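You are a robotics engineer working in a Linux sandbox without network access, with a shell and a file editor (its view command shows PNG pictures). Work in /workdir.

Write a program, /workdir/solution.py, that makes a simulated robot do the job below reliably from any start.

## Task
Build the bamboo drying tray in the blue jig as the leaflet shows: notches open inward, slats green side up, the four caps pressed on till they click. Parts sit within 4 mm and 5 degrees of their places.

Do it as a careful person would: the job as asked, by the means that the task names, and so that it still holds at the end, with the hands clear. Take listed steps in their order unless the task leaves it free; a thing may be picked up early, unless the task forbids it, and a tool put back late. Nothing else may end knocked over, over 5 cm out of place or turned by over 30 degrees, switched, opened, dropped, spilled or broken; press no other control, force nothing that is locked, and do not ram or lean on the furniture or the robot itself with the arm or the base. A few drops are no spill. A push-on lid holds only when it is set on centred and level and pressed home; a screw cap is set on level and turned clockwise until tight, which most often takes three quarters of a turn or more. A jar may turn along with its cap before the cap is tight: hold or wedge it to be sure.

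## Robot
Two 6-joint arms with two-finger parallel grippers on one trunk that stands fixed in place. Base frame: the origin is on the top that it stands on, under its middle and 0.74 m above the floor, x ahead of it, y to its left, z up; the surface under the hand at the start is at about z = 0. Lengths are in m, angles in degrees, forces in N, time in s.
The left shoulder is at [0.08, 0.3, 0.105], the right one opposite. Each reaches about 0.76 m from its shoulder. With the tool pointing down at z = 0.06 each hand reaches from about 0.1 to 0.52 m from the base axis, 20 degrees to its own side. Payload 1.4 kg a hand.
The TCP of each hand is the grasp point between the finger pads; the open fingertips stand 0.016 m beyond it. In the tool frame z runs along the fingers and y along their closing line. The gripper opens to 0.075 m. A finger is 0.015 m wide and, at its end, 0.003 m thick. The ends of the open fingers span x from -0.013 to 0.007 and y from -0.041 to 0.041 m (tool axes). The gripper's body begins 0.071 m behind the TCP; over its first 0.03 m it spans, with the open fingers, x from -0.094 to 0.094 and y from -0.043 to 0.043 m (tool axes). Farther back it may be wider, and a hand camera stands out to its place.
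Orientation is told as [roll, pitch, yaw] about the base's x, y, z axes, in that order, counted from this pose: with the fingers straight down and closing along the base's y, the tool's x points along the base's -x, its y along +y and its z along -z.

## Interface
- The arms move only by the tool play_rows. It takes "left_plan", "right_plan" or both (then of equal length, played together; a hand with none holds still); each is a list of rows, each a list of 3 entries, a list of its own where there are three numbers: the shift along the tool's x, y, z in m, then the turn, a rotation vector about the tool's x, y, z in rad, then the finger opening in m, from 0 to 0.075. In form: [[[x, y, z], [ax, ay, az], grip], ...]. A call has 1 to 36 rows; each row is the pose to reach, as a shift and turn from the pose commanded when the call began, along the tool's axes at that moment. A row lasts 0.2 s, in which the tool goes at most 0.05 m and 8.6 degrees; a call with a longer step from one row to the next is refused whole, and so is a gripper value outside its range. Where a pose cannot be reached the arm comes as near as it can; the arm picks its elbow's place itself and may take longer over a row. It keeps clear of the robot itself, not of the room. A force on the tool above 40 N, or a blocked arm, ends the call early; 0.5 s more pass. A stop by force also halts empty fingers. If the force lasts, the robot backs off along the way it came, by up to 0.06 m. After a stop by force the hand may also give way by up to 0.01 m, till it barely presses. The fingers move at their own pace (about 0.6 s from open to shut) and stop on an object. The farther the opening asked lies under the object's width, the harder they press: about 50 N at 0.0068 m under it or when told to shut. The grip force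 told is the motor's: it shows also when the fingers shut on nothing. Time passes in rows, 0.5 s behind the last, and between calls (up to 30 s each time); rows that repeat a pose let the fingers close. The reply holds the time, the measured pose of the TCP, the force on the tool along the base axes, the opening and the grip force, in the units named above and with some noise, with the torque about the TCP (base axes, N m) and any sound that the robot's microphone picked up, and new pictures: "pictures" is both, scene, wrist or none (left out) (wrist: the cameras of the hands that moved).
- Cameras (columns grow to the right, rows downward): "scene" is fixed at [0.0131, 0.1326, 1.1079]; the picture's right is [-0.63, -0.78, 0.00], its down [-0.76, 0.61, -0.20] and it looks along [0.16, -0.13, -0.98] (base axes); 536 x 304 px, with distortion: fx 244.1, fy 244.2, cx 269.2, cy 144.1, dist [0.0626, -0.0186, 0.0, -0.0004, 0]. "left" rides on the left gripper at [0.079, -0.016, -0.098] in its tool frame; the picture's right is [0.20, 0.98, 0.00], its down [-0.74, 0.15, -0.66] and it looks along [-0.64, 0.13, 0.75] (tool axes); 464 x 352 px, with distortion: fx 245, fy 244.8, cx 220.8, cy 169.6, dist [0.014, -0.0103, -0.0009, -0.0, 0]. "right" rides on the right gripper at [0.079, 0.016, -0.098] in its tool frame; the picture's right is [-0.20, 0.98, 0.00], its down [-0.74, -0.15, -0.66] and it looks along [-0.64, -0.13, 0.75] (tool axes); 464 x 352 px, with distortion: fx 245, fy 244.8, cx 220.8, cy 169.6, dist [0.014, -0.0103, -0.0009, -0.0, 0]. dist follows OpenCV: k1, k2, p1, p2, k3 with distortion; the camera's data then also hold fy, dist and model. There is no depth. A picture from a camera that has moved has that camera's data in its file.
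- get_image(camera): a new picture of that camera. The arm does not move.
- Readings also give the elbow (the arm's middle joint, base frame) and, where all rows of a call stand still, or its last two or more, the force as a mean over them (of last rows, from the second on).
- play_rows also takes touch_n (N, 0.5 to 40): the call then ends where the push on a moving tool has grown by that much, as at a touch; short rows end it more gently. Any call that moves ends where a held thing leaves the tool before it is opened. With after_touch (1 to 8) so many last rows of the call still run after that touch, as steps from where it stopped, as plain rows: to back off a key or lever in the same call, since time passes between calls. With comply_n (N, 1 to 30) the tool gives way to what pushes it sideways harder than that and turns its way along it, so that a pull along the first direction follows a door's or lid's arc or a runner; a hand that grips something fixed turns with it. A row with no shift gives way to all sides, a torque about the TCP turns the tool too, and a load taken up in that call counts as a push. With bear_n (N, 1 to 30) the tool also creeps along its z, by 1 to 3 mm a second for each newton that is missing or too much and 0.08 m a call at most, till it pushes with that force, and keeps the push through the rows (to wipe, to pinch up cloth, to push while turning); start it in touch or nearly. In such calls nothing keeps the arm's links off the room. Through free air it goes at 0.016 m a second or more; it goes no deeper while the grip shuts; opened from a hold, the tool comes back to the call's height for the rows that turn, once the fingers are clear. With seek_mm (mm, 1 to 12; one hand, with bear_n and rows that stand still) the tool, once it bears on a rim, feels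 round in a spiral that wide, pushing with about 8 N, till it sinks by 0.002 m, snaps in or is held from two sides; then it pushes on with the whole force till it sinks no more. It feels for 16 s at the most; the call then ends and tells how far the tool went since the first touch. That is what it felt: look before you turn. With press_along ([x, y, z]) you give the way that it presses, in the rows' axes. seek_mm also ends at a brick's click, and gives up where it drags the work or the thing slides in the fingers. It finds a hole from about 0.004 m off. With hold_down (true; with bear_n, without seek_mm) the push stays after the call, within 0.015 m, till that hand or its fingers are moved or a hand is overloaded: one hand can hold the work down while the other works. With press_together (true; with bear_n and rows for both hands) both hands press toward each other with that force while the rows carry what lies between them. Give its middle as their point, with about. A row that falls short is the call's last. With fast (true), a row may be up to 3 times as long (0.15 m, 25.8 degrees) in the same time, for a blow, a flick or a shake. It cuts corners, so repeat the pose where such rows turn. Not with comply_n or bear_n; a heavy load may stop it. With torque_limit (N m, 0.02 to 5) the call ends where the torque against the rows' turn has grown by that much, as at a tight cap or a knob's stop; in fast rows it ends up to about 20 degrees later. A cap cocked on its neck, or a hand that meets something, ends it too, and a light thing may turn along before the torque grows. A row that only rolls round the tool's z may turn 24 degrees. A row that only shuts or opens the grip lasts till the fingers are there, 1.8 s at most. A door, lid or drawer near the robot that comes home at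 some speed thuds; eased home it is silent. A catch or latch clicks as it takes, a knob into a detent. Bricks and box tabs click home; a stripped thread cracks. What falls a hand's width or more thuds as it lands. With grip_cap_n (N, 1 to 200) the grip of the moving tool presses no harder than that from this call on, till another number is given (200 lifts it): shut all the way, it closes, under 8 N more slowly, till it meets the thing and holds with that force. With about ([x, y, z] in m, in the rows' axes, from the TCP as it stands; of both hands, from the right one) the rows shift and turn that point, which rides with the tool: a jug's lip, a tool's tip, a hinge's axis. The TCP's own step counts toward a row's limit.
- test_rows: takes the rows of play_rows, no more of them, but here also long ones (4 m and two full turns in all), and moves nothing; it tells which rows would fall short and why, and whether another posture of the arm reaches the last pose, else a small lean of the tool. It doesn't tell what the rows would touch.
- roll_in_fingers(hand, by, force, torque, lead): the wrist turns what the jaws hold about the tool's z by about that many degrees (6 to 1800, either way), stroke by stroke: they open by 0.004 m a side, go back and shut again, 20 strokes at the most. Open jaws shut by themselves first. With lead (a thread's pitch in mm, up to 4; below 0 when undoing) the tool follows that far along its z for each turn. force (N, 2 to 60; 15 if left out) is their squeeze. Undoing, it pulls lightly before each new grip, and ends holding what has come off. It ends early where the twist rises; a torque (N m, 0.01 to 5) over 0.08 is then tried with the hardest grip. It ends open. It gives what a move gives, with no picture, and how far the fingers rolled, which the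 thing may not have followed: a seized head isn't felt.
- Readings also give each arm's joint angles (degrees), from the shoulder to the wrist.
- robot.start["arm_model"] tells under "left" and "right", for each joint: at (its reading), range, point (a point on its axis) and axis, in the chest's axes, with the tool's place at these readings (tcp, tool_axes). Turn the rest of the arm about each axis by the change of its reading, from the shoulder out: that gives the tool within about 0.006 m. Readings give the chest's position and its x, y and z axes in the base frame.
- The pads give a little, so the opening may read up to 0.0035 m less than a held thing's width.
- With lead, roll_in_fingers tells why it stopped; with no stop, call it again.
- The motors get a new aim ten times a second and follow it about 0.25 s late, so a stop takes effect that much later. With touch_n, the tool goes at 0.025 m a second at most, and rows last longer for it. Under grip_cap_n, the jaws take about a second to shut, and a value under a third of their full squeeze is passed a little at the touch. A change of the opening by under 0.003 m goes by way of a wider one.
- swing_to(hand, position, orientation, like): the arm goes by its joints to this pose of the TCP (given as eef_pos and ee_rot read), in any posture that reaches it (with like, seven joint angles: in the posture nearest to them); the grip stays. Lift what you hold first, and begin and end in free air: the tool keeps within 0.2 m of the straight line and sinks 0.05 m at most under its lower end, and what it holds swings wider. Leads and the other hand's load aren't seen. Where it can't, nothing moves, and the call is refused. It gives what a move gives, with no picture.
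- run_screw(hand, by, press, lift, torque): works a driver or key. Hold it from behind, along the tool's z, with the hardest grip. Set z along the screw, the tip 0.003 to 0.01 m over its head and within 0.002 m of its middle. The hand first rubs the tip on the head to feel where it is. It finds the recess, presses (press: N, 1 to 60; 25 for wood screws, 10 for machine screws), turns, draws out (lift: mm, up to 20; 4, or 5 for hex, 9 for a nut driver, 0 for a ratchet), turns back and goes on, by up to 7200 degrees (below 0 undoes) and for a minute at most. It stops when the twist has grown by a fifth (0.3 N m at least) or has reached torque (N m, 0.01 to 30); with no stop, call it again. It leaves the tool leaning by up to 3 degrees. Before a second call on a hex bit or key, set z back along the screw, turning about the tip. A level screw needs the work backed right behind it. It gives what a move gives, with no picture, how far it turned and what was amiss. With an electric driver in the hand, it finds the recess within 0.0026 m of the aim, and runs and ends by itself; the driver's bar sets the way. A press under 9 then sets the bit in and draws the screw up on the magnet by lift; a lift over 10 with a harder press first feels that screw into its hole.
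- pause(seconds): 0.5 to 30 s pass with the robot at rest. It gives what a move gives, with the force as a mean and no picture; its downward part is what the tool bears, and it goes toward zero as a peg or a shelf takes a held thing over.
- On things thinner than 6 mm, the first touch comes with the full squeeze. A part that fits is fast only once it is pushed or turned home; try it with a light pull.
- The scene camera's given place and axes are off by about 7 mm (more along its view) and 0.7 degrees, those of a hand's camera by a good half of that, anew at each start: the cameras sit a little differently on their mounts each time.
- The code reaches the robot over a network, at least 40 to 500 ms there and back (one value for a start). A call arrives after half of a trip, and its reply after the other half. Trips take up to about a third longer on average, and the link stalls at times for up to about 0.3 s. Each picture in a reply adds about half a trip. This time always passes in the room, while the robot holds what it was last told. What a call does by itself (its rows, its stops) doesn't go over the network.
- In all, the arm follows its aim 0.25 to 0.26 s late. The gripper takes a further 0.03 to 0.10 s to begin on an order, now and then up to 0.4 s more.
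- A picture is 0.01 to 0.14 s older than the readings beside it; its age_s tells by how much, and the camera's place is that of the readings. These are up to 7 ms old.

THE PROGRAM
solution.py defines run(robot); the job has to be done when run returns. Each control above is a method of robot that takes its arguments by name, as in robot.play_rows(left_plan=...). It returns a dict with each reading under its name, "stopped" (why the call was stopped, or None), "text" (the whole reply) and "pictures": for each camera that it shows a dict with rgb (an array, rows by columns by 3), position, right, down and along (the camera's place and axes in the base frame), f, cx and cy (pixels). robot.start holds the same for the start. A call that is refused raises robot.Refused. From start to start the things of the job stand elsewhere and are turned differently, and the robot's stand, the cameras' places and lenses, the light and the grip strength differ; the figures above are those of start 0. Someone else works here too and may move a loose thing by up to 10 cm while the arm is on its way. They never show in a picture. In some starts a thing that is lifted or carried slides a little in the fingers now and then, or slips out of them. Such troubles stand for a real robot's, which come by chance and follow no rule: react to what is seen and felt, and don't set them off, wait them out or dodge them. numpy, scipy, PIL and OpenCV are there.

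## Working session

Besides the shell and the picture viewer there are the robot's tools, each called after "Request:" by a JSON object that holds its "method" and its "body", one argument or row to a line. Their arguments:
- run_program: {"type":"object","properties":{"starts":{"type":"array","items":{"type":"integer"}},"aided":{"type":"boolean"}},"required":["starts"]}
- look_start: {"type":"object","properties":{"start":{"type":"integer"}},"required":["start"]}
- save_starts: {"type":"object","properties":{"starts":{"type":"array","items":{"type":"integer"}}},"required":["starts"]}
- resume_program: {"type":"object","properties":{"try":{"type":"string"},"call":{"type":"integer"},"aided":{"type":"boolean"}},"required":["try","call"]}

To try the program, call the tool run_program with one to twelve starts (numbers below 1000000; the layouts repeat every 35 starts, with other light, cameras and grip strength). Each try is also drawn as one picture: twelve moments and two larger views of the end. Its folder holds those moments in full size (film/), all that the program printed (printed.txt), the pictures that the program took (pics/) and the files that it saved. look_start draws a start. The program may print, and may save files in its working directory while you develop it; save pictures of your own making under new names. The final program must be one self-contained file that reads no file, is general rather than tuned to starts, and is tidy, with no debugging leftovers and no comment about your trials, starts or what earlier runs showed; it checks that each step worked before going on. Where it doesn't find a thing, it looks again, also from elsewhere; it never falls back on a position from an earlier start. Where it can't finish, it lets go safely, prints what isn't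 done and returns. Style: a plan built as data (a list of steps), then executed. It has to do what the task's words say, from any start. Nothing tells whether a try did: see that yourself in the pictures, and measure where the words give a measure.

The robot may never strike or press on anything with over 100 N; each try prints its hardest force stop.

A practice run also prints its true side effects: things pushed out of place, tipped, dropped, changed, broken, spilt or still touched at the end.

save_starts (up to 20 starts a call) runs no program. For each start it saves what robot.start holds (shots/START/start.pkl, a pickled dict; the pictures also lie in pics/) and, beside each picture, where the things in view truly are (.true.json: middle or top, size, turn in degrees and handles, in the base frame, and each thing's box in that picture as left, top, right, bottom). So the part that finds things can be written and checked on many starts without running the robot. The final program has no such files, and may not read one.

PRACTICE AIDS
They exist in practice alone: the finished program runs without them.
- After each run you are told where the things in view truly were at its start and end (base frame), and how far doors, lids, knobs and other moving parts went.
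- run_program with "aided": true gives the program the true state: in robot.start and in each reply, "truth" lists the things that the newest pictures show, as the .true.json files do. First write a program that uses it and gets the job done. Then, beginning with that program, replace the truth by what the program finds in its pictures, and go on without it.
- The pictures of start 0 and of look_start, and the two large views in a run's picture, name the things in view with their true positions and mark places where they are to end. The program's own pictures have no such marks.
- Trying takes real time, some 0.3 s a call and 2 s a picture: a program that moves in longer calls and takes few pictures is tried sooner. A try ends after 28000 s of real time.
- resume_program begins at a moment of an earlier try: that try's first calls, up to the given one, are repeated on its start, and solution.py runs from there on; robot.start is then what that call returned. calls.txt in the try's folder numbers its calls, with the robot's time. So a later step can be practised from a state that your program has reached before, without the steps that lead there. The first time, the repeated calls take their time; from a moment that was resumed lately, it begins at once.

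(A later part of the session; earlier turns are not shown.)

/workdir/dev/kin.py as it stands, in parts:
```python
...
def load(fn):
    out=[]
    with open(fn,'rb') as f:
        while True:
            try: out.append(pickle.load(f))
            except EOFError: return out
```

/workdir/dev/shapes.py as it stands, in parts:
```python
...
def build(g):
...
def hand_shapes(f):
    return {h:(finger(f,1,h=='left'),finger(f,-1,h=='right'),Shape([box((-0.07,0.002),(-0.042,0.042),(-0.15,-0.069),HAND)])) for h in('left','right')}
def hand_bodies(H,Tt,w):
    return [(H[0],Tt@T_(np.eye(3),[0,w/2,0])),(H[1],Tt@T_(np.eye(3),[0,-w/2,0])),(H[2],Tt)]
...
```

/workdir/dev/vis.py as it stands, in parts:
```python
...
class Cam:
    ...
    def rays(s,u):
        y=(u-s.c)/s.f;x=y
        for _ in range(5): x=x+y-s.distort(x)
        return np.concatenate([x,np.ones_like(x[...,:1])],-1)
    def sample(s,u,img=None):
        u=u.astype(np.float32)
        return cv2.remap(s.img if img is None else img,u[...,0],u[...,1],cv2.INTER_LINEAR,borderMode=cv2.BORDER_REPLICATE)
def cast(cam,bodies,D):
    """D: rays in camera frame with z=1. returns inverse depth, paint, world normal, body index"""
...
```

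```bash
cd /workdir; cat dev/kin.py dev/vis.py dev/shapes.py
```

```text
import numpy as np, pickle, os
from scipy.spatial.transform import Rotation as Ro
R0=np.diag([-1.,1,-1])
def rot(rpy): return Ro.from_euler('xyz',rpy,degrees=True).as_matrix()@R0
def rpy_of(R): return Ro.from_matrix(R@R0).as_euler('xyz',degrees=True)
def T_(R,p):
    T=np.eye(4);T[:3,:3]=R;T[:3,3]=p;return T
def inv(T): return T_(T[:3,:3].T,-T[:3,:3].T@T[:3,3])
def expm(v):
    a=np.linalg.norm(v)
    if a<1e-12: return np.eye(3)
    x,y,z=v/a;K=np.array([[0,-z,y],[z,0,-x],[-y,x,0]])
    return np.eye(3)+np.sin(a)*K+(1-np.cos(a))*K@K
def logm(R): return Ro.from_matrix(R).as_rotvec()
J=[0,1,3,4,5,6]
class Kin:
    def __init__(s,start,h):
        m=start['arm_model'][h];c=np.array(start['chest position'])
        s.q0=np.radians(np.array(m['at'])[J]);s.lim=np.radians(np.array(m['range'])[J])
        s.pt=np.array(m['point'])[J]+c;a=np.array(m['axis'])[J];s.ax=a/np.linalg.norm(a,axis=1)[:,None]
        s.T0=T_(Ro.from_matrix(np.array(m['tool_axes']).T).as_matrix(),np.array(m['tcp'])+c)
    def fk(s,q,jac=False):
        R=np.eye(3);t=np.zeros(3);P=[];A=[]
        for i in range(6):
            P.append(R@s.pt[i]+t);A.append(R@s.ax[i])
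            Ri=expm(s.ax[i]*(q[i]-s.q0[i]));t=t+R@(s.pt[i]-Ri@s.pt[i]);R=R@Ri
        T=T_(R,t)@s.T0
        if not jac: return T
        P=np.array(P);A=np.array(A)
        return T,np.vstack([np.cross(A,T[:3,3]-P).T,A.T]),P,A
    def ik(s,T,q=None,n=60):
        if q is None:
            b=s.pt[0];az=np.arctan2(T[1,3]-b[1],T[0,3]-b[0])
            q=np.radians([0,25,80,70,90,0.]);q[0]=az*s.ax[0][2]
            F=s.fk(q);d=logm(F[:3,:3].T@T[:3,:3]);_,Jm,_,A=s.fk(q,True)
            q[5]=np.clip((F[:3,:3]@d)@A[5],*s.lim[5])
        q=q.copy()
        for _ in range(n):
            F,Jm,_,_=s.fk(q,True)
            e=np.r_[T[:3,3]-F[:3,3],0.2*logm(T[:3,:3]@F[:3,:3].T)];Jm[3:]*=0.2
            if np.linalg.norm(e)<1e-5:break
            d=np.linalg.solve(Jm.T@Jm+1e-4*np.eye(6),Jm.T@e);d*=min(1,0.3/np.abs(d).max())
            q=np.clip(q+d,s.lim[:,0],s.lim[:,1])
        return q,np.linalg.norm(e)
class Rec:
    """records every call for offline study"""
    def __init__(s,robot,fn='log.pkl'):
        s.r=robot;s.start=robot.start;s.Refused=robot.Refused;s.f=open(fn,'wb');s.n=0
        pickle.dump(('start',{},dict(robot.start)),s.f)
    def note(s,name,**k):
        pickle.dump((name,k,None),s.f);s.f.flush()
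    def __getattr__(s,name):
        f=getattr(s.r,name)
        def g(**k):
            r=f(**k);s.n+=1
            pickle.dump((name,k,dict(r)),s.f);s.f.flush()
            return r
        return g
def load(fn):
    out=[]
    with open(fn,'rb') as f:
        while True:
            try: out.append(pickle.load(f))
            except EOFError: return out
import cv2
import numpy as np
from scipy.spatial import ConvexHull
from kin import T_,inv,expm,logm
TABLE,BLUE,BROWN,WOOD,GREEN,PITH,HOLE,HAND=range(8)
PAINT=np.array([[122,94,72],[82,118,158],[140,88,58],[215,175,105],[168,172,66],[165,145,70],[45,32,22],[58,58,62]],float)
class Solid:
    def __init__(s,points,paint):
        P=np.asarray(points,float);h=ConvexHull(P);s.paint=paint;s.corners=P[h.vertices];s.P=P;s.ab=[]
        _,first,face=np.unique(np.round(h.equations,6),axis=0,return_index=True,return_inverse=True)
        s.planes=h.equations[first];s.edges=[];face=face.ravel()
        for i,(tri,nb) in enumerate(zip(h.simplices,h.neighbors)):
            for k,j in enumerate(nb):
                if j>i and face[i]!=face[j]:
                    a,b=np.delete(tri,k);s.ab.append((a,b));s.edges.append((P[a],P[b],s.planes[face[i],:3],s.planes[face[j],:3]))
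def box(x,y,z,paint,cx=0,cy=0):
    c=max(cx,cy)
    lv=[(z[0],0,0),(z[1]-c,0,0),(z[1],cx,cy)]
    return Solid([(u,v,h) for h,a,b in lv for u in(x[0]+a,x[1]-a) for v in(y[0]+b,y[1]-b)],paint)
def lathe(x,y,prof,paint,n=20):
    a=np.arange(n)*2*np.pi/n
    return Solid([(x+r*np.cos(t),y+r*np.sin(t),z) for r,z in prof for t in a],paint)
class Shape:
    def __init__(s,solids,step=0.002):
        s.solids=solids;rows=[];src=[];s.V=np.vstack([so.P for so in solids]);off=np.cumsum([0]+[len(so.P) for so in solids])
        for so,o in zip(solids,off):
            for (a,b,n1,n2),ab in zip(so.edges,so.ab):
                L=np.linalg.norm(b-a)
                if L<4e-4: continue
                n=max(1,int(L/step))
                for t in (np.arange(n)+0.5)/n: rows.append(np.r_[a+t*(b-a),(b-a)/n,n1,n2]);src.append((o+ab[0],o+ab[1],t))
        s.rows=np.array(rows);s.src=np.array(src)
class Cam:
    def __init__(s,p):
        s.rgb=p['rgb'];s.f=np.array([p['f'],p.get('fy',p['f'])]);s.c=np.array([p['cx'],p['cy']]);s.d=np.array(p['dist'],float)
        U,_,V=np.linalg.svd(np.array([p['right'],p['down'],p['along']],float).T)
        s.read=T_(U@V,p['position']);s.T=s.read.copy();s.size=np.array(s.rgb.shape[1::-1])
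        s.img=cv2.GaussianBlur(s.rgb.astype(np.float32),(0,0),0.5)
    def distort(s,x):
        r2=np.minimum((x*x).sum(-1,keepdims=True),2.5);k1,k2,p1,p2,k3=s.d;a,b=x[...,:1],x[...,1:]
        return x*(1+r2*(k1+r2*(k2+r2*k3)))+np.concatenate([2*p1*a*b+p2*(r2+2*a*a),p1*(r2+2*b*b)+2*p2*a*b],-1)
    def pix(s,C):
        return s.distort(C[...,:2]/np.maximum(C[...,2:],1e-3))*s.f+s.c
    def local(s,X): return (X-s.T[:3,3])@s.T[:3,:3]
    def project(s,X): return s.pix(s.local(X))
    def rays(s,u):
        y=(u-s.c)/s.f;x=y
        for _ in range(5): x=x+y-s.distort(x)
        return np.concatenate([x,np.ones_like(x[...,:1])],-1)
    def sample(s,u,img=None):
        u=u.astype(np.float32)
        return cv2.remap(s.img if img is None else img,u[...,0],u[...,1],cv2.INTER_LINEAR,borderMode=cv2.BORDER_REPLICATE)
def cast(cam,bodies,D):
    """D: rays in camera frame with z=1. returns inverse depth, paint, world normal, body index"""
    R=cam.T[:3,:3];w=np.maximum(-(D@R[2])/cam.T[2,3],0);paint=np.full(len(D),TABLE);nor=np.tile([0,0,1.],(len(D),1));who=np.full(len(D),-1)
    Ci=inv(cam.T);dx,dy=D[:,0].copy(),D[:,1].copy()
    for k,(shape,T) in enumerate(bodies):
        M=Ci@T
        for so in shape.solids:
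            C=so.corners@M[:3,:3].T+M[:3,3]
            if C[:,2].max()<0.01: continue
            if C[:,2].min()>0.01:
                x=C[:,:2]/C[:,2:];lo,hi=x.min(0),x.max(0)
                i=np.flatnonzero((dx>lo[0])&(dx<hi[0])&(dy>lo[1])&(dy<hi[1]))
                if not len(i): continue
            else: i=np.arange(len(D))
            n=so.planes[:,:3]@M[:3,:3].T;d=n@M[:3,3]-so.planes[:,3];front=d<0
            if not front.any(): continue
            W=D[i]@(n/d[:,None]).T;Wf=W[:,front];win=Wf.min(1)
            hit=(win>W[:,~front].max(1))&(win>w[i]-1e-9);i=i[hit]
            w[i]=win[hit];paint[i]=so.paint;who[i]=k;nor[i]=(n[front]@R.T)[Wf[hit].argmin(1)]
    return w,paint,nor,who
def visible_edges(cam,bodies,use,spacing=2.5):
    Ci=inv(cam.T);out=[]
    for k in use:
        shape,T=bodies[k];M=Ci@T;r=shape.rows;Rm=M[:3,:3].T
        C=r[:,:3]@Rm+M[:3,3];o=-Rm@M[:3,3]-r[:,:3];o/=np.linalg.norm(o,axis=1)[:,None]
        f1=(r[:,6:9]*o).sum(1);f2=(r[:,9:]*o).sum(1);sharp=(r[:,6:9]*r[:,9:]).sum(1)<0.8
        u=cam.pix(C)
        ok=((f1*f2<0)|((f1>0)&(f2>0)&sharp))&(C[:,2]>0.03)&(u>3).all(1)&(u<cam.size-4).all(1)
        i=np.flatnonzero(ok);t=cam.pix(C[i]+r[i,3:6]@Rm)-u[i];L=np.linalg.norm(t,axis=1)+1e-9
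        keep=np.diff(np.floor(np.cumsum(np.minimum(L/spacing,1))),prepend=0)>0
        i,t,L=i[keep],t[keep],L[keep]
        out.append(np.c_[np.full(len(i),k),i,r[i,:3],C[i],u[i],-t[:,1]/L,t[:,0]/L])
    E=np.vstack(out);C,u,n=E[:,5:8],E[:,8:10],E[:,10:12];N=len(E)
    x=C/C[:,2:];n3=np.c_[n/cam.f,np.zeros(N)]
    w,paint,nor,who=[a.reshape(4,N,*a.shape[1:]) for a in cast(cam,bodies,np.vstack([x+s*n3 for s in(-0.25,0.25,-1.6,1.6)]))]
    own=np.abs(1/np.maximum(w[:2].max(0),1e-6)-C[:,2])<0.0004+0.012*C[:,2]
    own&=(who[0]==E[:,0])|(who[1]==E[:,0])
    return dict(body=E[:,0].astype(int),row=E[:,1].astype(int),P=E[:,2:5],u=u,n=n,paint=paint,nor=nor,w=w,who=who,own=own,z=C[:,2])
LCC=np.array([[.3,.5,.2],[1,-1,0],[.5,.5,-1]]).T
def lcc(rgb): return np.log(rgb+6.)@LCC
def select(E,k): return {a:(v[:,k] if a in('paint','nor','w','who') else v[k]) for a,v in E.items()}
def expected(E):
    X=lcc(PAINT)[E['paint']];X[...,0]+=np.where(E['paint']>=HOLE,0,-0.55*(1-np.abs(E['nor'][...,2])))
    z=1/np.maximum(E['w'],1e-3);X[...,0]-=0.2*(z>E['z']*1.02+0.003)*(E['paint']!=HAND)
    return X
def prepare(cam,bodies,use,spacing=2.5,margin=2):
    E=visible_edges(cam,bodies,use,spacing);X=expected(E);W=np.array([1,3,3])
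    d=np.linalg.norm((X[1]-X[0])*W,axis=1)
    plain=np.linalg.norm((X[2]-X[0])*W,axis=1)+np.linalg.norm((X[3]-X[1])*W,axis=1)<0.35*d
    inner=(E['paint'][0]==HAND)&(E['paint'][1]==HAND)
    ok=E['own']&(d>0.17)&plain&~inner
    E['X0'],E['X1']=X[0],X[1]
    return select(E,ok)
def candidates(cam,E,reach,K=4):
    s=np.arange(-reach-3,reach+3.01,0.5);n=E['n'];t=n[:,::-1]*[1,-1]
    base=E['u'][:,None]+s[None,:,None]*n[:,None]
    p=sum(cam.sample(base+a*t[:,None]) for a in(-1,0,1))/3
    g=p[:,7:-5]-p[:,5:-7];s=s[6:-6]
    A=lcc((p[:,1:-11]+p[:,3:-9])/2);B=lcc((p[:,9:-3]+p[:,11:-1])/2)
    gl=g.mean(2,keepdims=True);m=np.sqrt(gl[...,0]**2+3*((g-gl)**2).sum(2))
    e=(E['X1']-E['X0'])[:,None];d=B-A
    same=(E['paint'][0]==E['paint'][1])[:,None]
    sc=0.05+0.3*np.linalg.norm(e[...,1:],axis=2)
    cost=((d-e)[...,0]/0.5)**2+((d-e)[...,1:]**2).sum(2)/sc**2
    hand=(E['paint'][:2]==HAND).any(0)
    cost[hand]=(np.minimum(d[...,0]*np.sign(e[...,0])-0.3,0)[hand]/0.3)**2
    for O,X,k in((A,E['X0'],0),(B,E['X1'],1)):
        c=(((O-cam.cast-X[:,None])[...,1:]/[0.09,0.16])**2).sum(2)
        cost+=np.minimum(c,np.where(E['paint'][k]==TABLE,3*~hand,np.where(E['paint'][k]==HOLE,2,9))[:,None])
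    cost+=6*(same&(d[...,0]*e[...,0]<0))
    rel=m/(p[:,6:-6].mean(2)+15)
    peak=np.zeros(m.shape,bool);peak[:,1:-1]=(m[:,1:-1]>m[:,:-2])&(m[:,1:-1]>=m[:,2:])
    q=peak*np.exp(-cost/4)*rel**2/(rel**2+0.06**2)
    j=np.argsort(-q,axis=1)[:,:K].clip(1,len(s)-2);i=np.arange(len(q))[:,None]
    a,b,c=m[i,j-1],m[i,j],m[i,j+1]
    E['s']=s[j]+np.clip(0.25*(a-c)/np.minimum(a-2*b+c,-1e-6),-.5,.5);E['q']=q[i,j];E['A']=A[i,j];E['B']=B[i,j]
    return E
def white(cam,bodies):
    u=np.mgrid[6:cam.size[0]:12,6:cam.size[1]:12].reshape(2,-1).T.astype(float);D=cam.rays(u)
    w,paint,_,_=cast(cam,bodies,D);X=cam.T[:3,3]+(D@cam.T[:3,:3].T)/np.maximum(w,1e-3)[:,None]
    ok=(paint!=HAND)&(w>1)&(X[:,0]>0)&(X[:,0]<0.62)
    d=lcc(cam.sample(u[None])[0])-lcc(PAINT)[paint]
    ok&=np.abs(d[:,1:]).max(1)<0.35
    cam.cast=np.median(d[ok],0) if ok.sum()>20 else np.zeros(3)
def jac(cam,E,bodies):
    """d(offset along normal)/d(world shift of the sample) and the samples in the world"""
    Ts=np.array([T for _,T in bodies])[E['body']];X=np.einsum('nij,nj->ni',Ts[:,:3,:3],E['P'])+Ts[:,:3,3]
    C=cam.local(X);nf=E['n']*cam.f
    g=np.c_[nf/C[:,2:],-(nf*C[:,:2]).sum(1)/C[:,2]**2]@cam.T[:3,:3].T
    return g,X,((cam.pix(C)-E['u'])*E['n']).sum(1)
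def nudge(T,d): return T_(expm(d[3:])@T[:3,:3],T[:3,3]+d[:3])
def draw(cam,bodies,E=None,use=None,scale=2):
    im=cv2.resize(np.ascontiguousarray(cam.rgb[:,:,::-1]),None,fx=scale,fy=scale,interpolation=cv2.INTER_CUBIC)
    if E is None: E=prepare(cam,bodies,range(len(bodies)) if use is None else use)
    g,X,r=jac(cam,E,bodies);u=(cam.project(X)+.5)*scale-.5
    good=((np.abs(E['s']-r[:,None])<1)*E['q']).max(1)>0.1 if 's' in E else np.ones(len(u),bool)
    for a,o in zip(u,good): cv2.circle(im,tuple(np.round(a*4).astype(int)),3,(0,255,0) if o else (0,0,255),-1,cv2.LINE_AA,2)
    return im[::-1,::-1]

def dshape(sh,others,eps):
    a,b,t=sh.src[:,0].astype(int),sh.src[:,1].astype(int),sh.src[:,2:]
    out=[]
    for o in others:
        dV=(o.V-sh.V)/eps;out.append(dV[a]*(1-t)+dV[b]*t)
    return np.stack(out,-1)
def soft(E,r,sig):
    d=E['s']-r[:,None];p=E['q']*np.exp(-.5*(d/np.reshape(sig,(-1,1)))**2)/np.reshape(sig,(-1,1));tot=p.sum(1)
    return (p*d).sum(1)/(tot+1e-12),tot/(tot+0.03)
from vis import *
G=dict(rb=0.009,rh=0.018,wall=0.003,pitch=0.027,notch=0.0155,tend=0.1215,ch=0.002,hole=0.133,hr=0.004,
 jx=0.102,jy=0.156,jz=0.008,px=0.0915,pw=0.013,ww=0.008,wh=0.006,wl=0.032,wc=0.001,bh=0.015,pin=0.075,pr=0.0033,pt=0.002,ptz=0.047,py=0.133)
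def build(g):
    S={}
    hs=lambda z:[lathe(s*g['hole'],0,[(g['hr'],z-0.001),(g['hr'],z+2e-5)],HOLE) for s in(-1,1)]
    so=[box((-.145,.145),(-.011,.011),(0,g['rb']),WOOD),box((-g['tend'],g['tend']),(-.011,-.011+g['wall']),(g['rb'],g['rh']),WOOD)]
    for k in range(10):
        a,b=(k-5)*g['pitch']+g['notch']/2,(k-4)*g['pitch']-g['notch']/2
        so.append(box((max(a,-g['tend']),min(b,g['tend'])),(-.011+g['wall'],.011),(g['rb'],g['rh']-0.0),WOOD,cx=g['ch']))
    S['rail']=Shape(so+hs(g['rb']))
    S['strip']=Shape([box((-.145,.145),(-.011,.011),(0,.009),BROWN)]+hs(.009))
    S['slat']=Shape([box((-.078,.078),(-.0065,.0065),(0,.009),PITH),box((-.078,.078),(-.0065,.0065),(.009,.01),GREEN)])
    S['batten']=Shape([box((-.09,.09),(-.012,.012),(0,g['bh']),BROWN)]+[lathe(s*g['pin'],0,[(g['pr'],g['bh']),(g['pr'],g['ptz']),(g['pt'],.055)],WOOD) for s in(-1,1)])
    S['cap']=Shape([lathe(0,0,[(.009,0),(.009,.017),(.007,.019)],WOOD)])
    so=[box((-g['jx'],g['jx']),(-g['jy'],g['jy']),(0,g['jz']),BLUE)];z=(g['jz'],g['jz']+g['wh'])
    for sx in(-1,1):
        for sy in(-1,1):
            y=sy*g['py'];o=g['pw']+g['ww']
            so.append(box(sorted((sx*g['px'],sx*(g['px']+g['ww']))),(y-o,y+o),z,BLUE))
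            for t in(-1,1): so.append(box(sorted((sx*g['px'],sx*(g['px']-g['wl']))),sorted((y+t*g['pw'],y+t*o)),z,BLUE))
    S['jig']=Shape(so)
    return S
def flat(x,y,yaw,z=0): return T_(expm(np.array([0,0,yaw])),[x,y,z])
KIND={'pinned foot batten':'batten','notched rail':'rail','brown cover strip':'strip','green bamboo slat':'slat','bamboo pin cap':'cap'}
def truth_bodies(tr):
    out=[]
    for t in tr:
        k=KIND[t['name']];a=np.radians(t['yaw']+(90 if k in('slat','batten') else 0))
        out.append((k,flat(*t['centre'][:2],a,t['foot_top_z'][0])))
    return out
F={k:v/1000 for k,v in {'xr': 6.5, 'xr2': 7.0, 'xr3': 5.1, 'zt': 14.9, 'xt': -5.7, 't0': 2.4, 'zk': -12.0, 'tk': 6.9, 'xk': -29.4, 'zu': -53.2, 'tu': 25.8, 'xu': -66.9, 'xv': -80.0, 'tv': 24.5, 'py': 34.2, 'pz': -62.3, 'px': 5.0, 'i0': -0.3, 'i1': 0.6, 'i2': 3.4}.items()}
def finger(f,s,plate):
    lv=[(f['zt'],f['xr'],f['xt'],f['i0'],f['t0']),(f['zk'],f['xr2'],f['xk'],f['i1'],f['tk']),(f['zu'],f['xr3'],f['xu'],f['i2'],f['tu']),(-0.063,f['xr3'],f['xv'],f['i2'],f['tv'])]
    so=[Solid([(x,s*y,z) for z,xr,xf,i,t in lv[k:k+2] for x in(xr,xf) for y in(i,t)],HAND) for k in range(3)]
    if plate: so.append(box((-0.02,f['px']),sorted((-s*f['py'],s*0.0255)),(-0.085,f['pz']),HAND))
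    else: so.append(box((-0.09,-0.0),sorted((s*0.002,s*0.0255)),(-0.085,-0.0625),HAND))
    return Shape(so)
def hand_shapes(f):
    return {h:(finger(f,1,h=='left'),finger(f,-1,h=='right'),Shape([box((-0.07,0.002),(-0.042,0.042),(-0.15,-0.069),HAND)])) for h in('left','right')}
def hand_bodies(H,Tt,w):
    return [(H[0],Tt@T_(np.eye(3),[0,w/2,0])),(H[1],Tt@T_(np.eye(3),[0,-w/2,0])),(H[2],Tt)]
def mount(h):
    s=1 if h=='right' else -1
    A=np.array([[-0.203*s,0.9792,0],[-0.7386,-0.1531*s,-0.6566],[-0.6429,-0.1333*s,0.7543]]).T
    U,_,V=np.linalg.svd(A);return T_(U@V,[0.0786,0.0163*s,-0.0974])
```

```bash
cd /workdir; cat dev/cal2.py dev/cal3.py dev/cal4.py solution.py dev/mont.py; ls shots/1 shots/1/pics; cat shots/1/pics/*scene*.true.json | head -60
```

```text
from kin import *
from shapes import *
from mont import mont
import json
def fit_hand(cam,h,w,H):
    Tt=cam.T@inv(mount(h));cam.cast=np.zeros(3);d=np.zeros(3)
    for reach,sigs in((30,(14,10,8,6,4,3,2)),(6,(2,1.5,1)),(3,(1,.7,.7))):
        B=hand_bodies(H,Tt@T_(np.eye(3),d),w);white(cam,B)
        E=prepare(cam,B,(0,1));E=select(E,E['P'][:,2]>-0.0628);E=candidates(cam,E,reach)
        for sig in sigs:
            B=hand_bodies(H,Tt@T_(np.eye(3),d),w);g,X,r=jac(cam,E,B);e,wt=soft(E,r,sig);Jm=g@Tt[:3,:3]
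            d=d+np.linalg.solve(Jm.T*wt@Jm+np.eye(3)/0.003**2,Jm.T@(wt*e)-d/0.003**2)
    return d,B,E
if __name__=='__main__':
    f=dict(F);HS=hand_shapes(f);groups=[]
    for i in range(35):
        st=pickle.load(open(f'../shots/{i}/start.pkl','rb'))
        for h in HS: groups.append((h,[(Cam(st['pictures'][h]),.075)]))
    for s in (1,4,13):
        P=[r for n,k,r in load(f'../runs/006_start{s}/log.pkl') if n=='play_rows']
        for h,Q in(('right',P[:7]),('left',P[7:])): groups.append((h,[(Cam(r['pictures'][h]),r[h+'_gripper_width']) for r in Q]))
    D=[np.r_[fit_hand(g[0][0],h,.075,HS[h])[0],0,0,0] for h,g in groups]
    keys=[k for k in f if k not in('xv',)];n=len(keys);Pi=np.diag(1/np.array([.004]*3+[.007]*3)**2)
    for it,sig in enumerate((2,2,1.5,1,1,1,1,1,.7,.7,.7,.7)):
        HS=hand_shapes(f);O=[hand_shapes({**f,k:f[k]+1e-5}) for k in keys]
        DS={h:[dshape(HS[h][j],[o[h][j] for o in O],1e-5) for j in(0,1)] for h in HS}
        S=np.eye(n)/0.003**2;b=np.zeros(n);back=[];res=[]
        for (h,g),d in zip(groups,D):
            H=np.zeros((6+n,6+n));v=np.zeros(6+n)
            for cam,w in g:
                Tt=cam.T@inv(mount(h))@T_(expm(d[3:]),d[:3]);B=hand_bodies(HS[h],Tt,w);cam.cast=np.zeros(3)
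                E=prepare(cam,B,(0,1));E=select(E,E['P'][:,2]>-0.0635);E=candidates(cam,E,6)
                gr,X,r=jac(cam,E,B);e,wt=soft(E,r,sig);gl=gr@Tt[:3,:3];Xl=(X-Tt[:3,3])@Tt[:3,:3]
                ds=np.array([DS[h][b_][r_] for b_,r_ in zip(E['body'],E['row'])])
                Jm=np.c_[gl,np.cross(Xl,gl),np.einsum('ni,nik->nk',gl,ds)];wt=wt*0.2
                H+=Jm.T*wt@Jm;v+=Jm.T@(wt*e);res.append((np.sqrt((wt*e*e).sum()/wt.sum()),wt.mean()*5))
            H[:6,:6]+=Pi;v[:6]-=Pi@d;Ai=np.linalg.inv(H[:6,:6]);back.append((Ai,H[:6,6:],v[:6]))
            S+=H[6:,6:]-H[6:,:6]@Ai@H[:6,6:];b+=v[6:]-H[6:,:6]@Ai@v[:6]
        x=np.linalg.solve(S,b)
        for k,a in zip(keys,x): f[k]+=a
        for d,(Ai,Hx,v) in zip(D,back): d+=Ai@(v-Hx@x)
        if it%4==3:print(np.mean(res,0),{k:round(float(v)*1000,1) for k,v in f.items()})
    D=np.array(D);print(D.mean(0),D.std(0));print((D[-6:]*[1e3,1e3,1e3,57,57,57]).round(2))
    pickle.dump((f,D[-6:]),open('finger.pkl','wb'))
    ims=[]
    for gi,j in((-1,0),(-1,3),(-2,4),(-4,5)):
        h,g=groups[gi];cam,w=g[j];d=D[gi];B=hand_bodies(HS[h],cam.T@inv(mount(h))@T_(expm(d[3:]),d[:3]),w)
        ims.append(draw(cam,B,candidates(cam,prepare(cam,B,(0,1,2)),3))[:520])
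    mont(ims,'../tmp/a.png',2,1)
from kin import *
from shapes import *
from cal2 import fit_hand
from mont import mont
import sys
def jig_guess(cam):
    X,Y=np.meshgrid(np.arange(0.1,0.6,0.002),np.arange(-0.6,0.3,0.002),indexing='ij')
    o=lcc(cam.sample(cam.project(np.dstack([X,Y,X*0+0.008]))))
    o=o-np.median(o.reshape(-1,3),0);m=((o[...,2]<-0.3)&(o[...,1]<-0.25)).astype(np.uint8);n,l,st,_=cv2.connectedComponentsWithStats(m)
    k=1+st[1:,4].argmax();(x,y),(a,b),t=cv2.minAreaRect(np.c_[X[l==k],Y[l==k]].astype(np.float32))
    t=(t+45)%90-45;print('jig',x,y,a,b,t);return flat(x,y,np.radians(t))
def fit_cam(cam,h,w,hand,HS,bodies,stages=((26,(12,9,7,5,4,3,2)),(8,(3,2,1.5,1)),(3,(1,.7)))):
    Pi=np.diag(1/np.array([.008]*3+[.04]*3)**2)
    for reach,sigs in stages:
        B=bodies+hand_bodies(HS[h],cam.T@hand,w);white(cam,B)
        E=prepare(cam,B,range(len(bodies)),3);E=select(E,(E['paint']!=HAND).all(0)&(E['z']<0.45))
        if len(E['u'])<20: return None
        E=candidates(cam,E,reach,6)
        for sig in sigs:
            g,X,r=jac(cam,E,B);e,wt=soft(E,r,sig);Jm=-np.c_[g,np.cross(X-cam.T[:3,3],g)];wt=wt*0.2/sig**2
            d=np.r_[cam.T[:3,3]-cam.read[:3,3],logm(cam.T[:3,:3]@cam.read[:3,:3].T)]
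            cam.T=nudge(cam.T,np.linalg.solve(Jm.T*wt@Jm+Pi,Jm.T@(wt*e)-Pi@d))
    return (wt*sig**2*5).mean()
if __name__=='__main__':
    S=build(G);HS=hand_shapes(F);data={}
    for s in (1,4,13):
        L=load(f'../runs/006_start{s}/log.pkl');st=L[0][2]
        tb=[('jig',jig_guess(Cam(st['pictures']['scene'])))]+truth_bodies(st['truth'])
        hand={}
        P=[r for n,k,r in L if n=='play_rows']
        for h,r in(('right',P[0]),('left',P[7])): hand[h]=inv(mount(h))@T_(np.eye(3),fit_hand(Cam(r['pictures'][h]),h,.075,HS[h])[0])
        views=[];last=None
        for n,k,r in L[1:]:
            if n=='swing_to': prev=last;last=r
            if n=='get_image' and k['camera']!='scene' and len(views)<72:
                h=k['camera'];cam=Cam(r['pictures'][h]);sc=fit_cam(cam,h,.075,hand[h],HS,[(S[a],T) for a,T in tb])
                views.append(dict(h=h,cam=cam,score=sc,r={a:b for a,b in last.items() if a.startswith(h)},prev=None if prev is None else prev[h+'_joint angles']))
        print(np.round([v['score'] or 0 for v in views],2))
        data[s]=dict(tb=tb,hand=hand,views=views,start=st)
    pickle.dump(data,open('cal3.pkl','wb'))
    d=data[13];ims=[]
    for v in d['views'][2::12]:
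        cam=v['cam'];B=[(S[a],T) for a,T in d['tb']];n=len(B);B+=hand_bodies(HS[v['h']],cam.T@d['hand'][v['h']],.075)
        ims.append(draw(cam,B,candidates(cam,prepare(cam,B,range(n)),3)))
    mont(ims,'../tmp/a.png',2,0.9)
from cal3 import *
def armJ(K,q):
    T,Jm,P,A=K.fk(q,True);return T,P,A
def joints(v): return np.radians(np.array(v['r'][v['h']+'_joint angles'])[J])
def err(cam): return np.r_[cam.T[:3,3]-cam.read[:3,3],logm(cam.T[:3,:3]@cam.read[:3,:3].T)]
def design(K,v):
    q=joints(v);T,P,A=armJ(K,q);c=v['cam'].read[:3,3];R=T[:3,:3]
    Jc=np.vstack([np.cross(A,c-P).T,A.T])
    return np.hstack([Jc,np.kron(np.eye(2),R)])
def reinit(d,S,HS):
    for h in('left','right'):
        K=Kin(d['start'],h);V=[v for v in d['views'] if v['h']==h];A=np.array([design(K,v) for v in V]);y=np.array([err(v['cam']) for v in V])
        W=1/np.array([.002]*3+[.01]*3);w=np.array([(v['score'] or 0)**4 for v in V]);w/=w.max();w0=w.copy()
        for _ in range(10):
            Aw=(A*W[:,None]*np.sqrt(w)[:,None,None]).reshape(-1,12);x=np.linalg.solve(Aw.T@Aw+np.diag(1/np.array([.04]*6+[.004]*3+[.007]*3)**2),Aw.T@(y*W*np.sqrt(w)[:,None]).ravel())
            r=np.linalg.norm((y-A@x)*W,axis=1);w=w0/(1+(r/3)**4)
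        for v,a in zip(V,A):
            cam=v['cam'];old=cam.T;cam.T=nudge(cam.read,a@x);B=[(S[k],T) for k,T in d['tb']]
            v['score']=fit_cam(cam,h,.075,d['hand'][h],HS,B,((12,(5,4,3,2)),(5,(2,1.5,1)),(3,(1,.7))))
def ba(data,g,HS,sig,reach,keys):
    S=build(g);O=[build({**g,k:g[k]+1e-5}) for k in keys];n=len(keys)
    DS={k:dshape(S[k],[o[k] for o in O],1e-5) if n else np.zeros((len(S[k].rows),3,0)) for k in S}
    nb=17*3;N=n+nb*len(data);Hs=np.zeros((N,N));b=np.zeros(N);Hs[:n,:n]=np.eye(n)/0.002**2;back=[];res=[]
    for di,d in enumerate(data.values()):
        d.setdefault('tb0',list(d['tb']));o=n+di*nb;idx=np.r_[np.arange(n),o+np.arange(nb)]
        for j,((k,T),(_,T0)) in enumerate(zip(d['tb'],d['tb0'])):
            p=1/np.array([.03,.03,.1] if k=='jig' else [.00003,.00003,.001])**2;i=o+3*j+np.arange(3)
            Hs[i,i]+=p;b[i]-=p*np.r_[T[:2,3]-T0[:2,3],logm(T[:3,:3]@T0[:3,:3].T)[2]]
        for v in d['views']:
            if (v['score'] or 0)<0.35: continue
            cam=v['cam'];h=v['h'];B=[(S[k],T) for k,T in d['tb']]+hand_bodies(HS[h],cam.T@d['hand'][h],.075);white(cam,B)
            E=prepare(cam,B,range(17),3);E=select(E,(E['paint']!=HAND).all(0)&(E['z']<0.4)&(E['P'][:,2]>1e-4));E=candidates(cam,E,reach);v['E']=E
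            if len(E['u'])<30: continue
            gr,X,r=jac(cam,E,B);e,wt=soft(E,r,sig);res.append((np.sqrt((wt*e*e).sum()/wt.sum()),wt.mean()));v['score']=wt.mean();wt=wt*0.2
            Ts=np.array([T for _,T in B])[E['body']];gl=np.einsum('ni,nij->nj',gr,Ts[:,:3,:3])
            ds=np.array([DS[d['tb'][b_][0]][r_] for b_,r_ in zip(E['body'],E['row'])]);Jb=np.zeros((len(e),17,3))
            Jb[np.arange(len(e)),E['body']]=np.c_[gr[:,:2],np.cross(X-Ts[:,:3,3],gr)[:,2]]
            Jm=np.c_[-gr,-np.cross(X-cam.T[:3,3],gr),np.einsum('ni,nik->nk',gl,ds),Jb.reshape(len(e),-1)]
            H=Jm.T*wt@Jm;u=Jm.T@(wt*e);H[:6,:6]+=np.diag(1/np.array([.005]*3+[.03]*3)**2);Ai=np.linalg.inv(H[:6,:6]);v['cov']=Ai
            back.append((cam,Ai,H[:6,6:],u[:6],idx));Hs[np.ix_(idx,idx)]+=H[6:,6:]-H[6:,:6]@Ai@H[:6,6:];b[idx]+=u[6:]-H[6:,:6]@Ai@u[:6]
    x=np.linalg.solve(Hs,b)
    for k,a in zip(keys,x): g[k]+=a
    for di,d in enumerate(data.values()):
        y=x[n+di*nb:][:nb].reshape(17,3);d['tb']=[(k,nudge(T,np.array([a[0],a[1],0,0,0,a[2]]))) for (k,T),a in zip(d['tb'],y)]
    for cam,Ai,Hx,u,idx in back: cam.T=nudge(cam.T,Ai@(u-Hx@x[idx]))
    print(len(res),np.mean(res,0).round(3),{k:round(float(g[k])*1000,2) for k in keys},flush=True)
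def show(d,g,HS,ids,sc=0.9):
    S=build(g);ims=[]
    for i in ids:
        v=d['views'][i];cam=v['cam'];B=[(S[a],T) for a,T in d['tb']];n=len(B);B+=hand_bodies(HS[v['h']],cam.T@d['hand'][v['h']],.075)
        ims.append(draw(cam,B,candidates(cam,prepare(cam,B,range(n)),3)))
    mont(ims,'../tmp/a.png',2,sc)
if __name__=='__main__':
    data=pickle.load(open('cal3.pkl','rb'));HS=hand_shapes(F);g=dict(G)
    data[13]['tb'][0]=('jig',jig_guess(Cam(data[13]['start']['pictures']['scene'])))
    for s,d in data.items():   # jig alone, cameras fixed
        S=build(g);V=sorted(d['views'],key=lambda v:-(v['score'] or 0))[:30]
        for reach,sig in((24,12),(24,8),(16,5),(8,3),(6,2)):
            H=np.eye(3);u=np.zeros(3)
            for v in V:
                cam=v['cam'];B=[(S['jig'],d['tb'][0][1])]+hand_bodies(HS[v['h']],cam.T@d['hand'][v['h']],.075)
                E=prepare(cam,B,[0],4);E=select(E,(E['paint']!=HAND).all(0)&(E['paint']==TABLE).any(0))
                if len(E['u'])<5: continue
                E=candidates(cam,E,reach);gr,X,r=jac(cam,E,B);e,wt=soft(E,r,sig);Jm=np.c_[gr[:,:2],np.cross(X-B[0][1][:3,3],gr)[:,2]];H+=Jm.T*wt@Jm;u+=Jm.T@(wt*e)
            a=np.linalg.solve(H,u);d['tb'][0]=('jig',nudge(d['tb'][0][1],np.array([a[0],a[1],0,0,0,a[2]])))
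        print(d['tb'][0][1].round(4));reinit(d,S,HS)
    keys=[k for k in g if k not in('wc',)]
    for sig in(2,2,1.5,1,1): ba(data,g,HS,sig,6,keys)
    pickle.dump((data,g),open('cal4.pkl','wb'));show(data[13],g,HS,(2,14,26,38))
import sys; sys.path.insert(0,'/workdir/dev')
from shapes import *
from kin import *
def run(robot):
    robot=Rec(robot)
    K={h:Kin(robot.start,h) for h in('left','right')}
    def go(h,p,rpy,pic=True):
        try:
            r=robot.swing_to(hand=h,position=list(p),orientation=list(rpy))
            if pic: robot.get_image(camera=h)
            return r
        except robot.Refused as e:
            print('refused',p,rpy,e,K[h].ik(T_(rot(rpy),p))[1])
    rng=np.random.default_rng(int(robot.start['pictures']['scene']['f']))
    robot.get_image(camera='scene')
    for h,s in(('right',-1),('left',1)):
        n=0
        while n<36:
            p=np.array([rng.uniform(0.2,0.48),s*rng.uniform(-0.08,0.28),rng.uniform(0.085,0.14)])
            az=np.degrees(np.arctan2(p[1]-s*0.3,p[0]-0.06))
            rpy=[rng.uniform(-5,5),rng.uniform(-30,10),az+rng.uniform(-100,100)]
            q,e=K[h].ik(T_(rot(rpy),p))
            if e>1e-4 or q[2]<0.4: continue
            go(h,p,rpy);n+=1
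        go(h,[0.3,s*0.04,0.07],[0,0,-s*50],False)
        for g in(0.075,0.05,0.03,0.022,0.013,0.0,0.075):
            robot.play_rows(**{h+'_plan':[[[0,0,0],[0,0,0],g]]*3},pictures='wrist')
        go(h,[0.33,s*0.3,0.12],[0,0,0],False)
    go('left',[0.33,0.10,0.12],[0,0,0],False)
    go('right',[0.33,-0.10,0.14],[0,-50,80])
    go('right',[0.30,-0.06,0.18],[0,-60,75])
    go('left',[0.33,0.10,0.12],[0,-45,0],False)
    go('right',[0.28,-0.08,0.12],[0,-50,80])
    go('left',[0.33,0.12,0.12],[0,0,-90],False)
    go('right',[0.33,-0.15,0.14],[0,-50,80])
    robot.get_image(camera='scene')
import cv2,glob,numpy as np,sys
def mont(ims,out,cols=3,scale=1.3):
    ims=[cv2.resize(np.ascontiguousarray(i),None,fx=scale,fy=scale,interpolation=cv2.INTER_CUBIC) for i in ims]
    H=max(i.shape[0] for i in ims);W=max(i.shape[1] for i in ims)
    ims=[cv2.copyMakeBorder(i,0,H-i.shape[0],0,W-i.shape[1],0) for i in ims]
    while len(ims)%cols: ims.append(ims[0]*0)
    cv2.imwrite(out,np.vstack([np.hstack(ims[j:j+cols]) for j in range(0,len(ims),cols)]))
if __name__=='__main__':
    run=sys.argv[1];a=int(sys.argv[2]);b=int(sys.argv[3]);cols=int(sys.argv[4]);sc=float(sys.argv[5])
    fs=[f for f in sorted(glob.glob(run+'/pics/*.png')) if '000_' not in f][a:b]
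    print(fs)
    ims=[]
    for f in fs:
        im=cv2.imread(f)
        if 'scene' not in f: im=np.ascontiguousarray(im[::-1,::-1])
        cv2.putText(im,f.split('/')[-1][:-4],(3,12),0,0.4,(0,255,255),1);ims.append(im)
    mont(ims,'/workdir/tmp/a.png',cols,sc)
shots/1:
pics
start.pkl

shots/1/pics:
000_left.json
000_left.png
000_left.true.json
000_right.json
000_right.png
000_right.true.json
000_scene.json
000_scene.png
000_scene.true.json
{"time_s": 0.0, "things": [{"name": "pinned foot batten", "centre": [0.473, 0.016, 0.028], "size": [0.024, 0.18, 0.055], "yaw": -5.0, "tilt": 0, "foot_top_z": [0.0, 0.055], "box": [249, 106, 308, 127]}, {"name": "notched rail", "centre": [0.4, -0.203, 0.009], "size": [0.29, 0.022, 0.018], "yaw": -2.0, "tilt": 0, "foot_top_z": [0.0, 0.018], "box": [336, 104, 359, 200]}, {"name": "brown cover strip", "centre": [0.379, -0.314, 0.005], "size": [0.29, 0.022, 0.009], "yaw": 1.0, "tilt": 0, "foot_top_z": [0.0, 0.009], "box": [375, 128, 390, 214]}, {"name": "pinned foot batten", "centre": [0.528, 0.011, 0.028], "size": [0.024, 0.18, 0.055], "yaw": 0.0, "tilt": 0, "foot_top_z": [0.0, 0.055], "box": [253, 91, 313, 108]}, {"name": "notched rail", "centre": [0.39, -0.257, 0.009], "size": [0.29, 0.022, 0.018], "yaw": -3.0, "tilt": 0, "foot_top_z": [0.0, 0.018], "box": [353, 110, 376, 206]}, {"name": "brown cover strip", "centre": [0.363, -0.36, 0.005], "size": [0.29, 0.022, 0.009], "yaw": -2.0, "tilt": 0, "foot_top_z": [0.0, 0.009], "box": [388, 149, 403, 221]}, {"name": "green bamboo slat", "centre": [0.229, 0.254, 0.005], "size": [0.013, 0.156, 0.01], "yaw": -1.0, "tilt": 0, "foot_top_z": [0.0, 0.01], "box": [160, 177, 213, 191]}, {"name": "green bamboo slat", "centre": [0.279, 0.289, 0.005], "size": [0.013, 0.156, 0.01], "yaw": -9.0, "tilt":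 0, "foot_top_z": [0.0, 0.01], "box": [153, 156, 204, 176]}, {"name": "green bamboo slat", "centre": [0.33, 0.253, 0.005], "size": [0.013, 0.156, 0.01], "yaw": -2.0, "tilt": 0, "foot_top_z": [0.0, 0.01], "box": [167, 144, 220, 157]}, {"name": "green bamboo slat", "centre": [0.365, 0.263, 0.005], "size": [0.013, 0.156, 0.01], "yaw": -1.0, "tilt": 0, "foot_top_z": [0.0, 0.01], "box": [167, 132, 218, 145]}, {"name": "green bamboo slat", "centre": [0.422, 0.253, 0.005], "size": [0.013, 0.156, 0.01], "yaw": -2.0, "tilt": 0, "foot_top_z": [0.0, 0.01], "box": [173, 114, 225, 128]}, {"name": "green bamboo slat", "centre": [0.141, 0.217, 0.005], "size": [0.013, 0.156, 0.01], "yaw": -173.0, "tilt": 0, "foot_top_z": [0.0, 0.01], "box": [166, 213, 221, 220]}, {"name": "green bamboo slat", "centre": [0.608, 0.128, 0.005], "size": [0.013, 0.156, 0.01], "yaw": 174.0, "tilt": 0, "foot_top_z": [0.0, 0.01], "box": [225, 61, 274, 78]}, {"name": "green bamboo slat", "centre": [0.502, 0.268, 0.005], "size": [0.013, 0.156, 0.01], "yaw": 17.0, "tilt": 0, "foot_top_z": [0.0, 0.01], "box": [185, 89, 225, 100]}, {"name": "green bamboo slat", "centre": [0.614, 0.377, 0.005], "size": [0.013, 0.156, 0.01], "yaw": 126.0, "tilt": 0, "foot_top_z": [0.0, 0.01], "box": [158, 33, 184, 76]}, {"name": "bamboo pin cap", "centre": [0.696, -0.232, 0.01], "size": [0.018, 0.018, 0.019], "yaw": -121.0, "tilt": 0, "foot_top_z": [0.0, 0.019], "box": [365, 54, 373, 63]}]}
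```

View /workdir/start0/pics/000_scene.png

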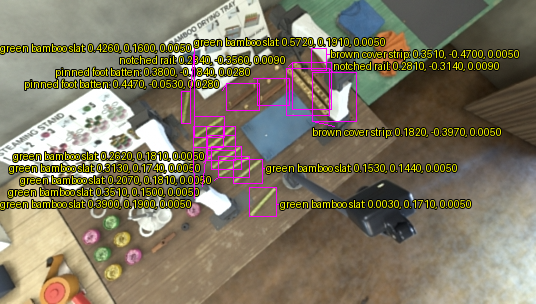

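```bash
cd /workdir/dev; cat > cal5.py <<'E'
from cal4 import *
np.set_printoptions(linewidth=200,suppress=True,precision=2)
data,g=pickle.load(open('cal4.pkl','rb'))
# paint
A=[];
for s,d in data.items():
    for v in d['views']:
        if 'E' not in v or v['score']<0.6: continue
        cam=v['cam'];B=[(build(g)[k] if 0 else None,T) for k,T in d['tb']]
S=build(g);HS=hand_shapes(F)
rows=[]
for s,d in data.items():
  for h in('left','right'):
    acc={}
    for v in d['views']:
        if 'E' not in v or v['score']<0.6 or v['h']!=h: continue
        cam=v['cam'];B=[(S[k],T) for k,T in d['tb']]+hand_bodies(HS[h],cam.T@d['hand'][h],.075)
        u=np.mgrid[3:cam.size[0]:4,3:cam.size[1]:4].reshape(2,-1).T.astype(float);D=cam.rays(u)
        w,paint,nor,who=cast(cam,B,D);ok=w>3
        for o in([1.5,0],[-1.5,0],[0,1.5],[0,-1.5]):
            _,p2,n2,_=cast(cam,B,cam.rays(u+o));ok&=(p2==paint)&(np.abs(n2-nor).max(1)<.3)
        c=lcc(cam.sample(u[None])[0])
        for p in range(8):
            for top in(0,1):
                m=ok&(paint==p)&((nor[:,2]>.8) if top else (nor[:,2]<.2))
                acc.setdefault((p,top),[]).append(c[m])
    t=np.median(np.vstack(acc[(0,1)]),0);print(s,h,'table',t)
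    for k,a in acc.items():
        a=np.vstack(a)
        if len(a)>15: print('   ',['TABLE','BLUE','BROWN','WOOD','GREEN','PITH','HOLE','HAND'][k[0]],k[1],len(a),np.median(a,0)-t,(np.percentile(a,84,0)-np.percentile(a,16,0))/2)
print(lcc(PAINT)-lcc(PAINT)[0],lcc(PAINT)[0])
E
time python3 cal5.py
```

```text
1 left table [4.56 0.18 0.29]
    TABLE 1 87142 [0. 0. 0.] [0.28 0.01 0.03]
    BLUE 0 1287 [-0.59 -0.43 -0.61] [0.15 0.08 0.09]
    BLUE 1 36128 [ 0.16 -0.42 -0.58] [0.21 0.02 0.02]
    BROWN 0 1002 [-0.91  0.16  0.21] [0.18 0.03 0.07]
    BROWN 1 1526 [-0.21  0.15  0.19] [0.24 0.02 0.05]
    WOOD 0 401 [-0.12  0.01  0.22] [0.17 0.04 0.08]
    WOOD 1 162 [ 0.44 -0.02  0.18] [0.25 0.03 0.07]
    GREEN 1 10293 [ 0.32 -0.21  0.37] [0.26 0.02 0.09]
    PITH 0 2644 [-0.14 -0.    0.17] [0.26 0.03 0.06]
    HAND 0 83189 [-0.62 -0.15 -0.24] [0.3  0.02 0.05]
    HAND 1 870 [-0.2  -0.16 -0.25] [0.25 0.01 0.02]
1 right table [4.61 0.2  0.32]
    TABLE 1 63410 [0. 0. 0.] [0.24 0.02 0.03]
    BLUE 0 816 [-0.74 -0.39 -0.58] [0.31 0.09 0.12]
    BLUE 1 42898 [ 0.33 -0.41 -0.57] [0.16 0.02 0.02]
    BROWN 0 1913 [-0.85  0.17  0.23] [0.19 0.03 0.08]
    BROWN 1 7213 [-0.05  0.13  0.14] [0.14 0.03 0.07]
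    WOOD 0 1815 [-0.19  0.02  0.24] [0.16 0.03 0.08]
    WOOD 1 4967 [ 0.5  -0.02  0.17] [0.2  0.02 0.06]
    GREEN 1 500 [ 0.48 -0.21  0.32] [0.11 0.02 0.08]
    PITH 0 160 [-0.11 -0.01  0.15] [0.39 0.02 0.05]
    HOLE 1 54 [-1.2   0.16  0.4 ] [0.46 0.12 0.17]
    HAND 0 83580 [-0.67 -0.15 -0.23] [0.49 0.03 0.05]
    HAND 1 700 [ 0.15 -0.16 -0.26] [0.23 0.01 0.02]
4 left table [4.4  0.22 0.34]
    TABLE 1 100420 [0. 0. 0.] [0.24 0.02 0.03]
    BLUE 0 903 [-0.54 -0.42 -0.59] [0.15 0.06 0.08]
    BLUE 1 42762 [ 0.16 -0.4  -0.59] [0.25 0.03 0.03]
    BROWN 0 2292 [-0.77  0.13  0.12] [0.19 0.04 0.09]
    BROWN 1 5366 [-0.16  0.15  0.18] [0.21 0.02 0.05]
    WOOD 0 444 [0.02 0.01 0.24] [0.19 0.03 0.07]
    WOOD 1 108 [ 0.51 -0.02  0.17] [0.2  0.02 0.05]
    GREEN 1 11293 [ 0.39 -0.21  0.37] [0.22 0.02 0.09]
    PITH 0 2407 [-0.02 -0.04  0.08] [0.43 0.04 0.1 ]
    HAND 0 97781 [-0.47 -0.16 -0.26] [0.38 0.04 0.1 ]
    HAND 1 864 [-0.13 -0.16 -0.26] [0.34 0.02 0.05]
4 right table [4.58 0.23 0.36]
    TABLE 1 71306 [0. 0. 0.] [0.24 0.02 0.04]
    BLUE 0 696 [-0.45 -0.45 -0.67] [0.22 0.05 0.07]
    BLUE 1 46806 [ 0.23 -0.4  -0.57] [0.2  0.02 0.03]
    BROWN 0 2831 [-0.73  0.14  0.16] [0.19 0.03 0.07]
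    BROWN 1 6678 [-0.03  0.14  0.17] [0.14 0.03 0.06]
    WOOD 0 2482 [-0.17  0.01  0.24] [0.22 0.03 0.09]
    WOOD 1 4539 [ 0.41 -0.02  0.17] [0.28 0.03 0.05]
    GREEN 1 1025 [ 0.5  -0.21  0.34] [0.11 0.02 0.1 ]
    PITH 0 340 [-0.42  0.    0.15] [0.38 0.05 0.11]
    HOLE 1 43 [-0.86  0.07  0.36] [0.47 0.08 0.17]
    HAND 0 85950 [-0.31 -0.18 -0.3 ] [0.4  0.04 0.08]
    HAND 1 720 [ 0.13 -0.15 -0.25] [0.26 0.01 0.02]
13 left table [4.49 0.28 0.43]
    TABLE 1 79316 [0. 0. 0.] [0.27 0.01 0.03]
    BLUE 0 890 [-0.6  -0.42 -0.6 ] [0.14 0.06 0.08]
    BLUE 1 50427 [ 0.17 -0.42 -0.59] [0.25 0.02 0.03]
    BROWN 0 1900 [-0.86  0.16  0.18] [0.17 0.03 0.08]
    BROWN 1 3361 [-0.09  0.15  0.18] [0.21 0.02 0.04]
    WOOD 0 230 [-0.01 -0.01  0.18] [0.22 0.03 0.07]
    WOOD 1 62 [ 0.35 -0.02  0.19] [0.27 0.03 0.06]
    GREEN 1 7188 [ 0.39 -0.22  0.36] [0.25 0.02 0.08]
    PITH 0 2116 [-0.16 -0.02  0.12] [0.26 0.03 0.06]
    HAND 0 89395 [-0.61 -0.16 -0.26] [0.41 0.03 0.08]
    HAND 1 1600 [-0.   -0.16 -0.25] [0.47 0.02 0.06]
13 right table [4.69 0.18 0.31]
    TABLE 1 53797 [0. 0. 0.] [0.22 0.02 0.03]
    BLUE 0 657 [-0.7  -0.43 -0.65] [0.2  0.07 0.07]
    BLUE 1 29900 [ 0.26 -0.4  -0.56] [0.17 0.02 0.02]
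    BROWN 0 1357 [-0.83  0.16  0.22] [0.16 0.04 0.09]
    BROWN 1 5129 [-0.03  0.12  0.12] [0.16 0.04 0.08]
    WOOD 0 2036 [-0.21  0.01  0.22] [0.19 0.03 0.08]
    WOOD 1 5104 [ 0.5  -0.02  0.16] [0.22 0.03 0.05]
    GREEN 1 104 [ 0.46 -0.2   0.27] [0.1  0.02 0.12]
    PITH 0 34 [-0.6  -0.01  0.14] [0.39 0.03 0.09]
    HOLE 1 51 [-0.84  0.07  0.31] [0.56 0.11 0.18]
    HAND 0 62506 [-0.56 -0.17 -0.27] [0.4  0.03 0.07]
    HAND 1 567 [-0.03 -0.16 -0.25] [0.21 0.01 0.01]
[[ 0.    0.    0.  ]
 [ 0.14 -0.59 -0.82]
 [-0.03  0.19  0.23]
 [ 0.53 -0.05  0.22]
 [ 0.36 -0.27  0.52]
 [ 0.29 -0.12  0.38]
 [-0.96  0.05  0.08]
 [-0.46 -0.25 -0.43]] [4.63 0.25 0.37]
real	0m34.120s
user	0m30.219s
sys	0m1.485s
```

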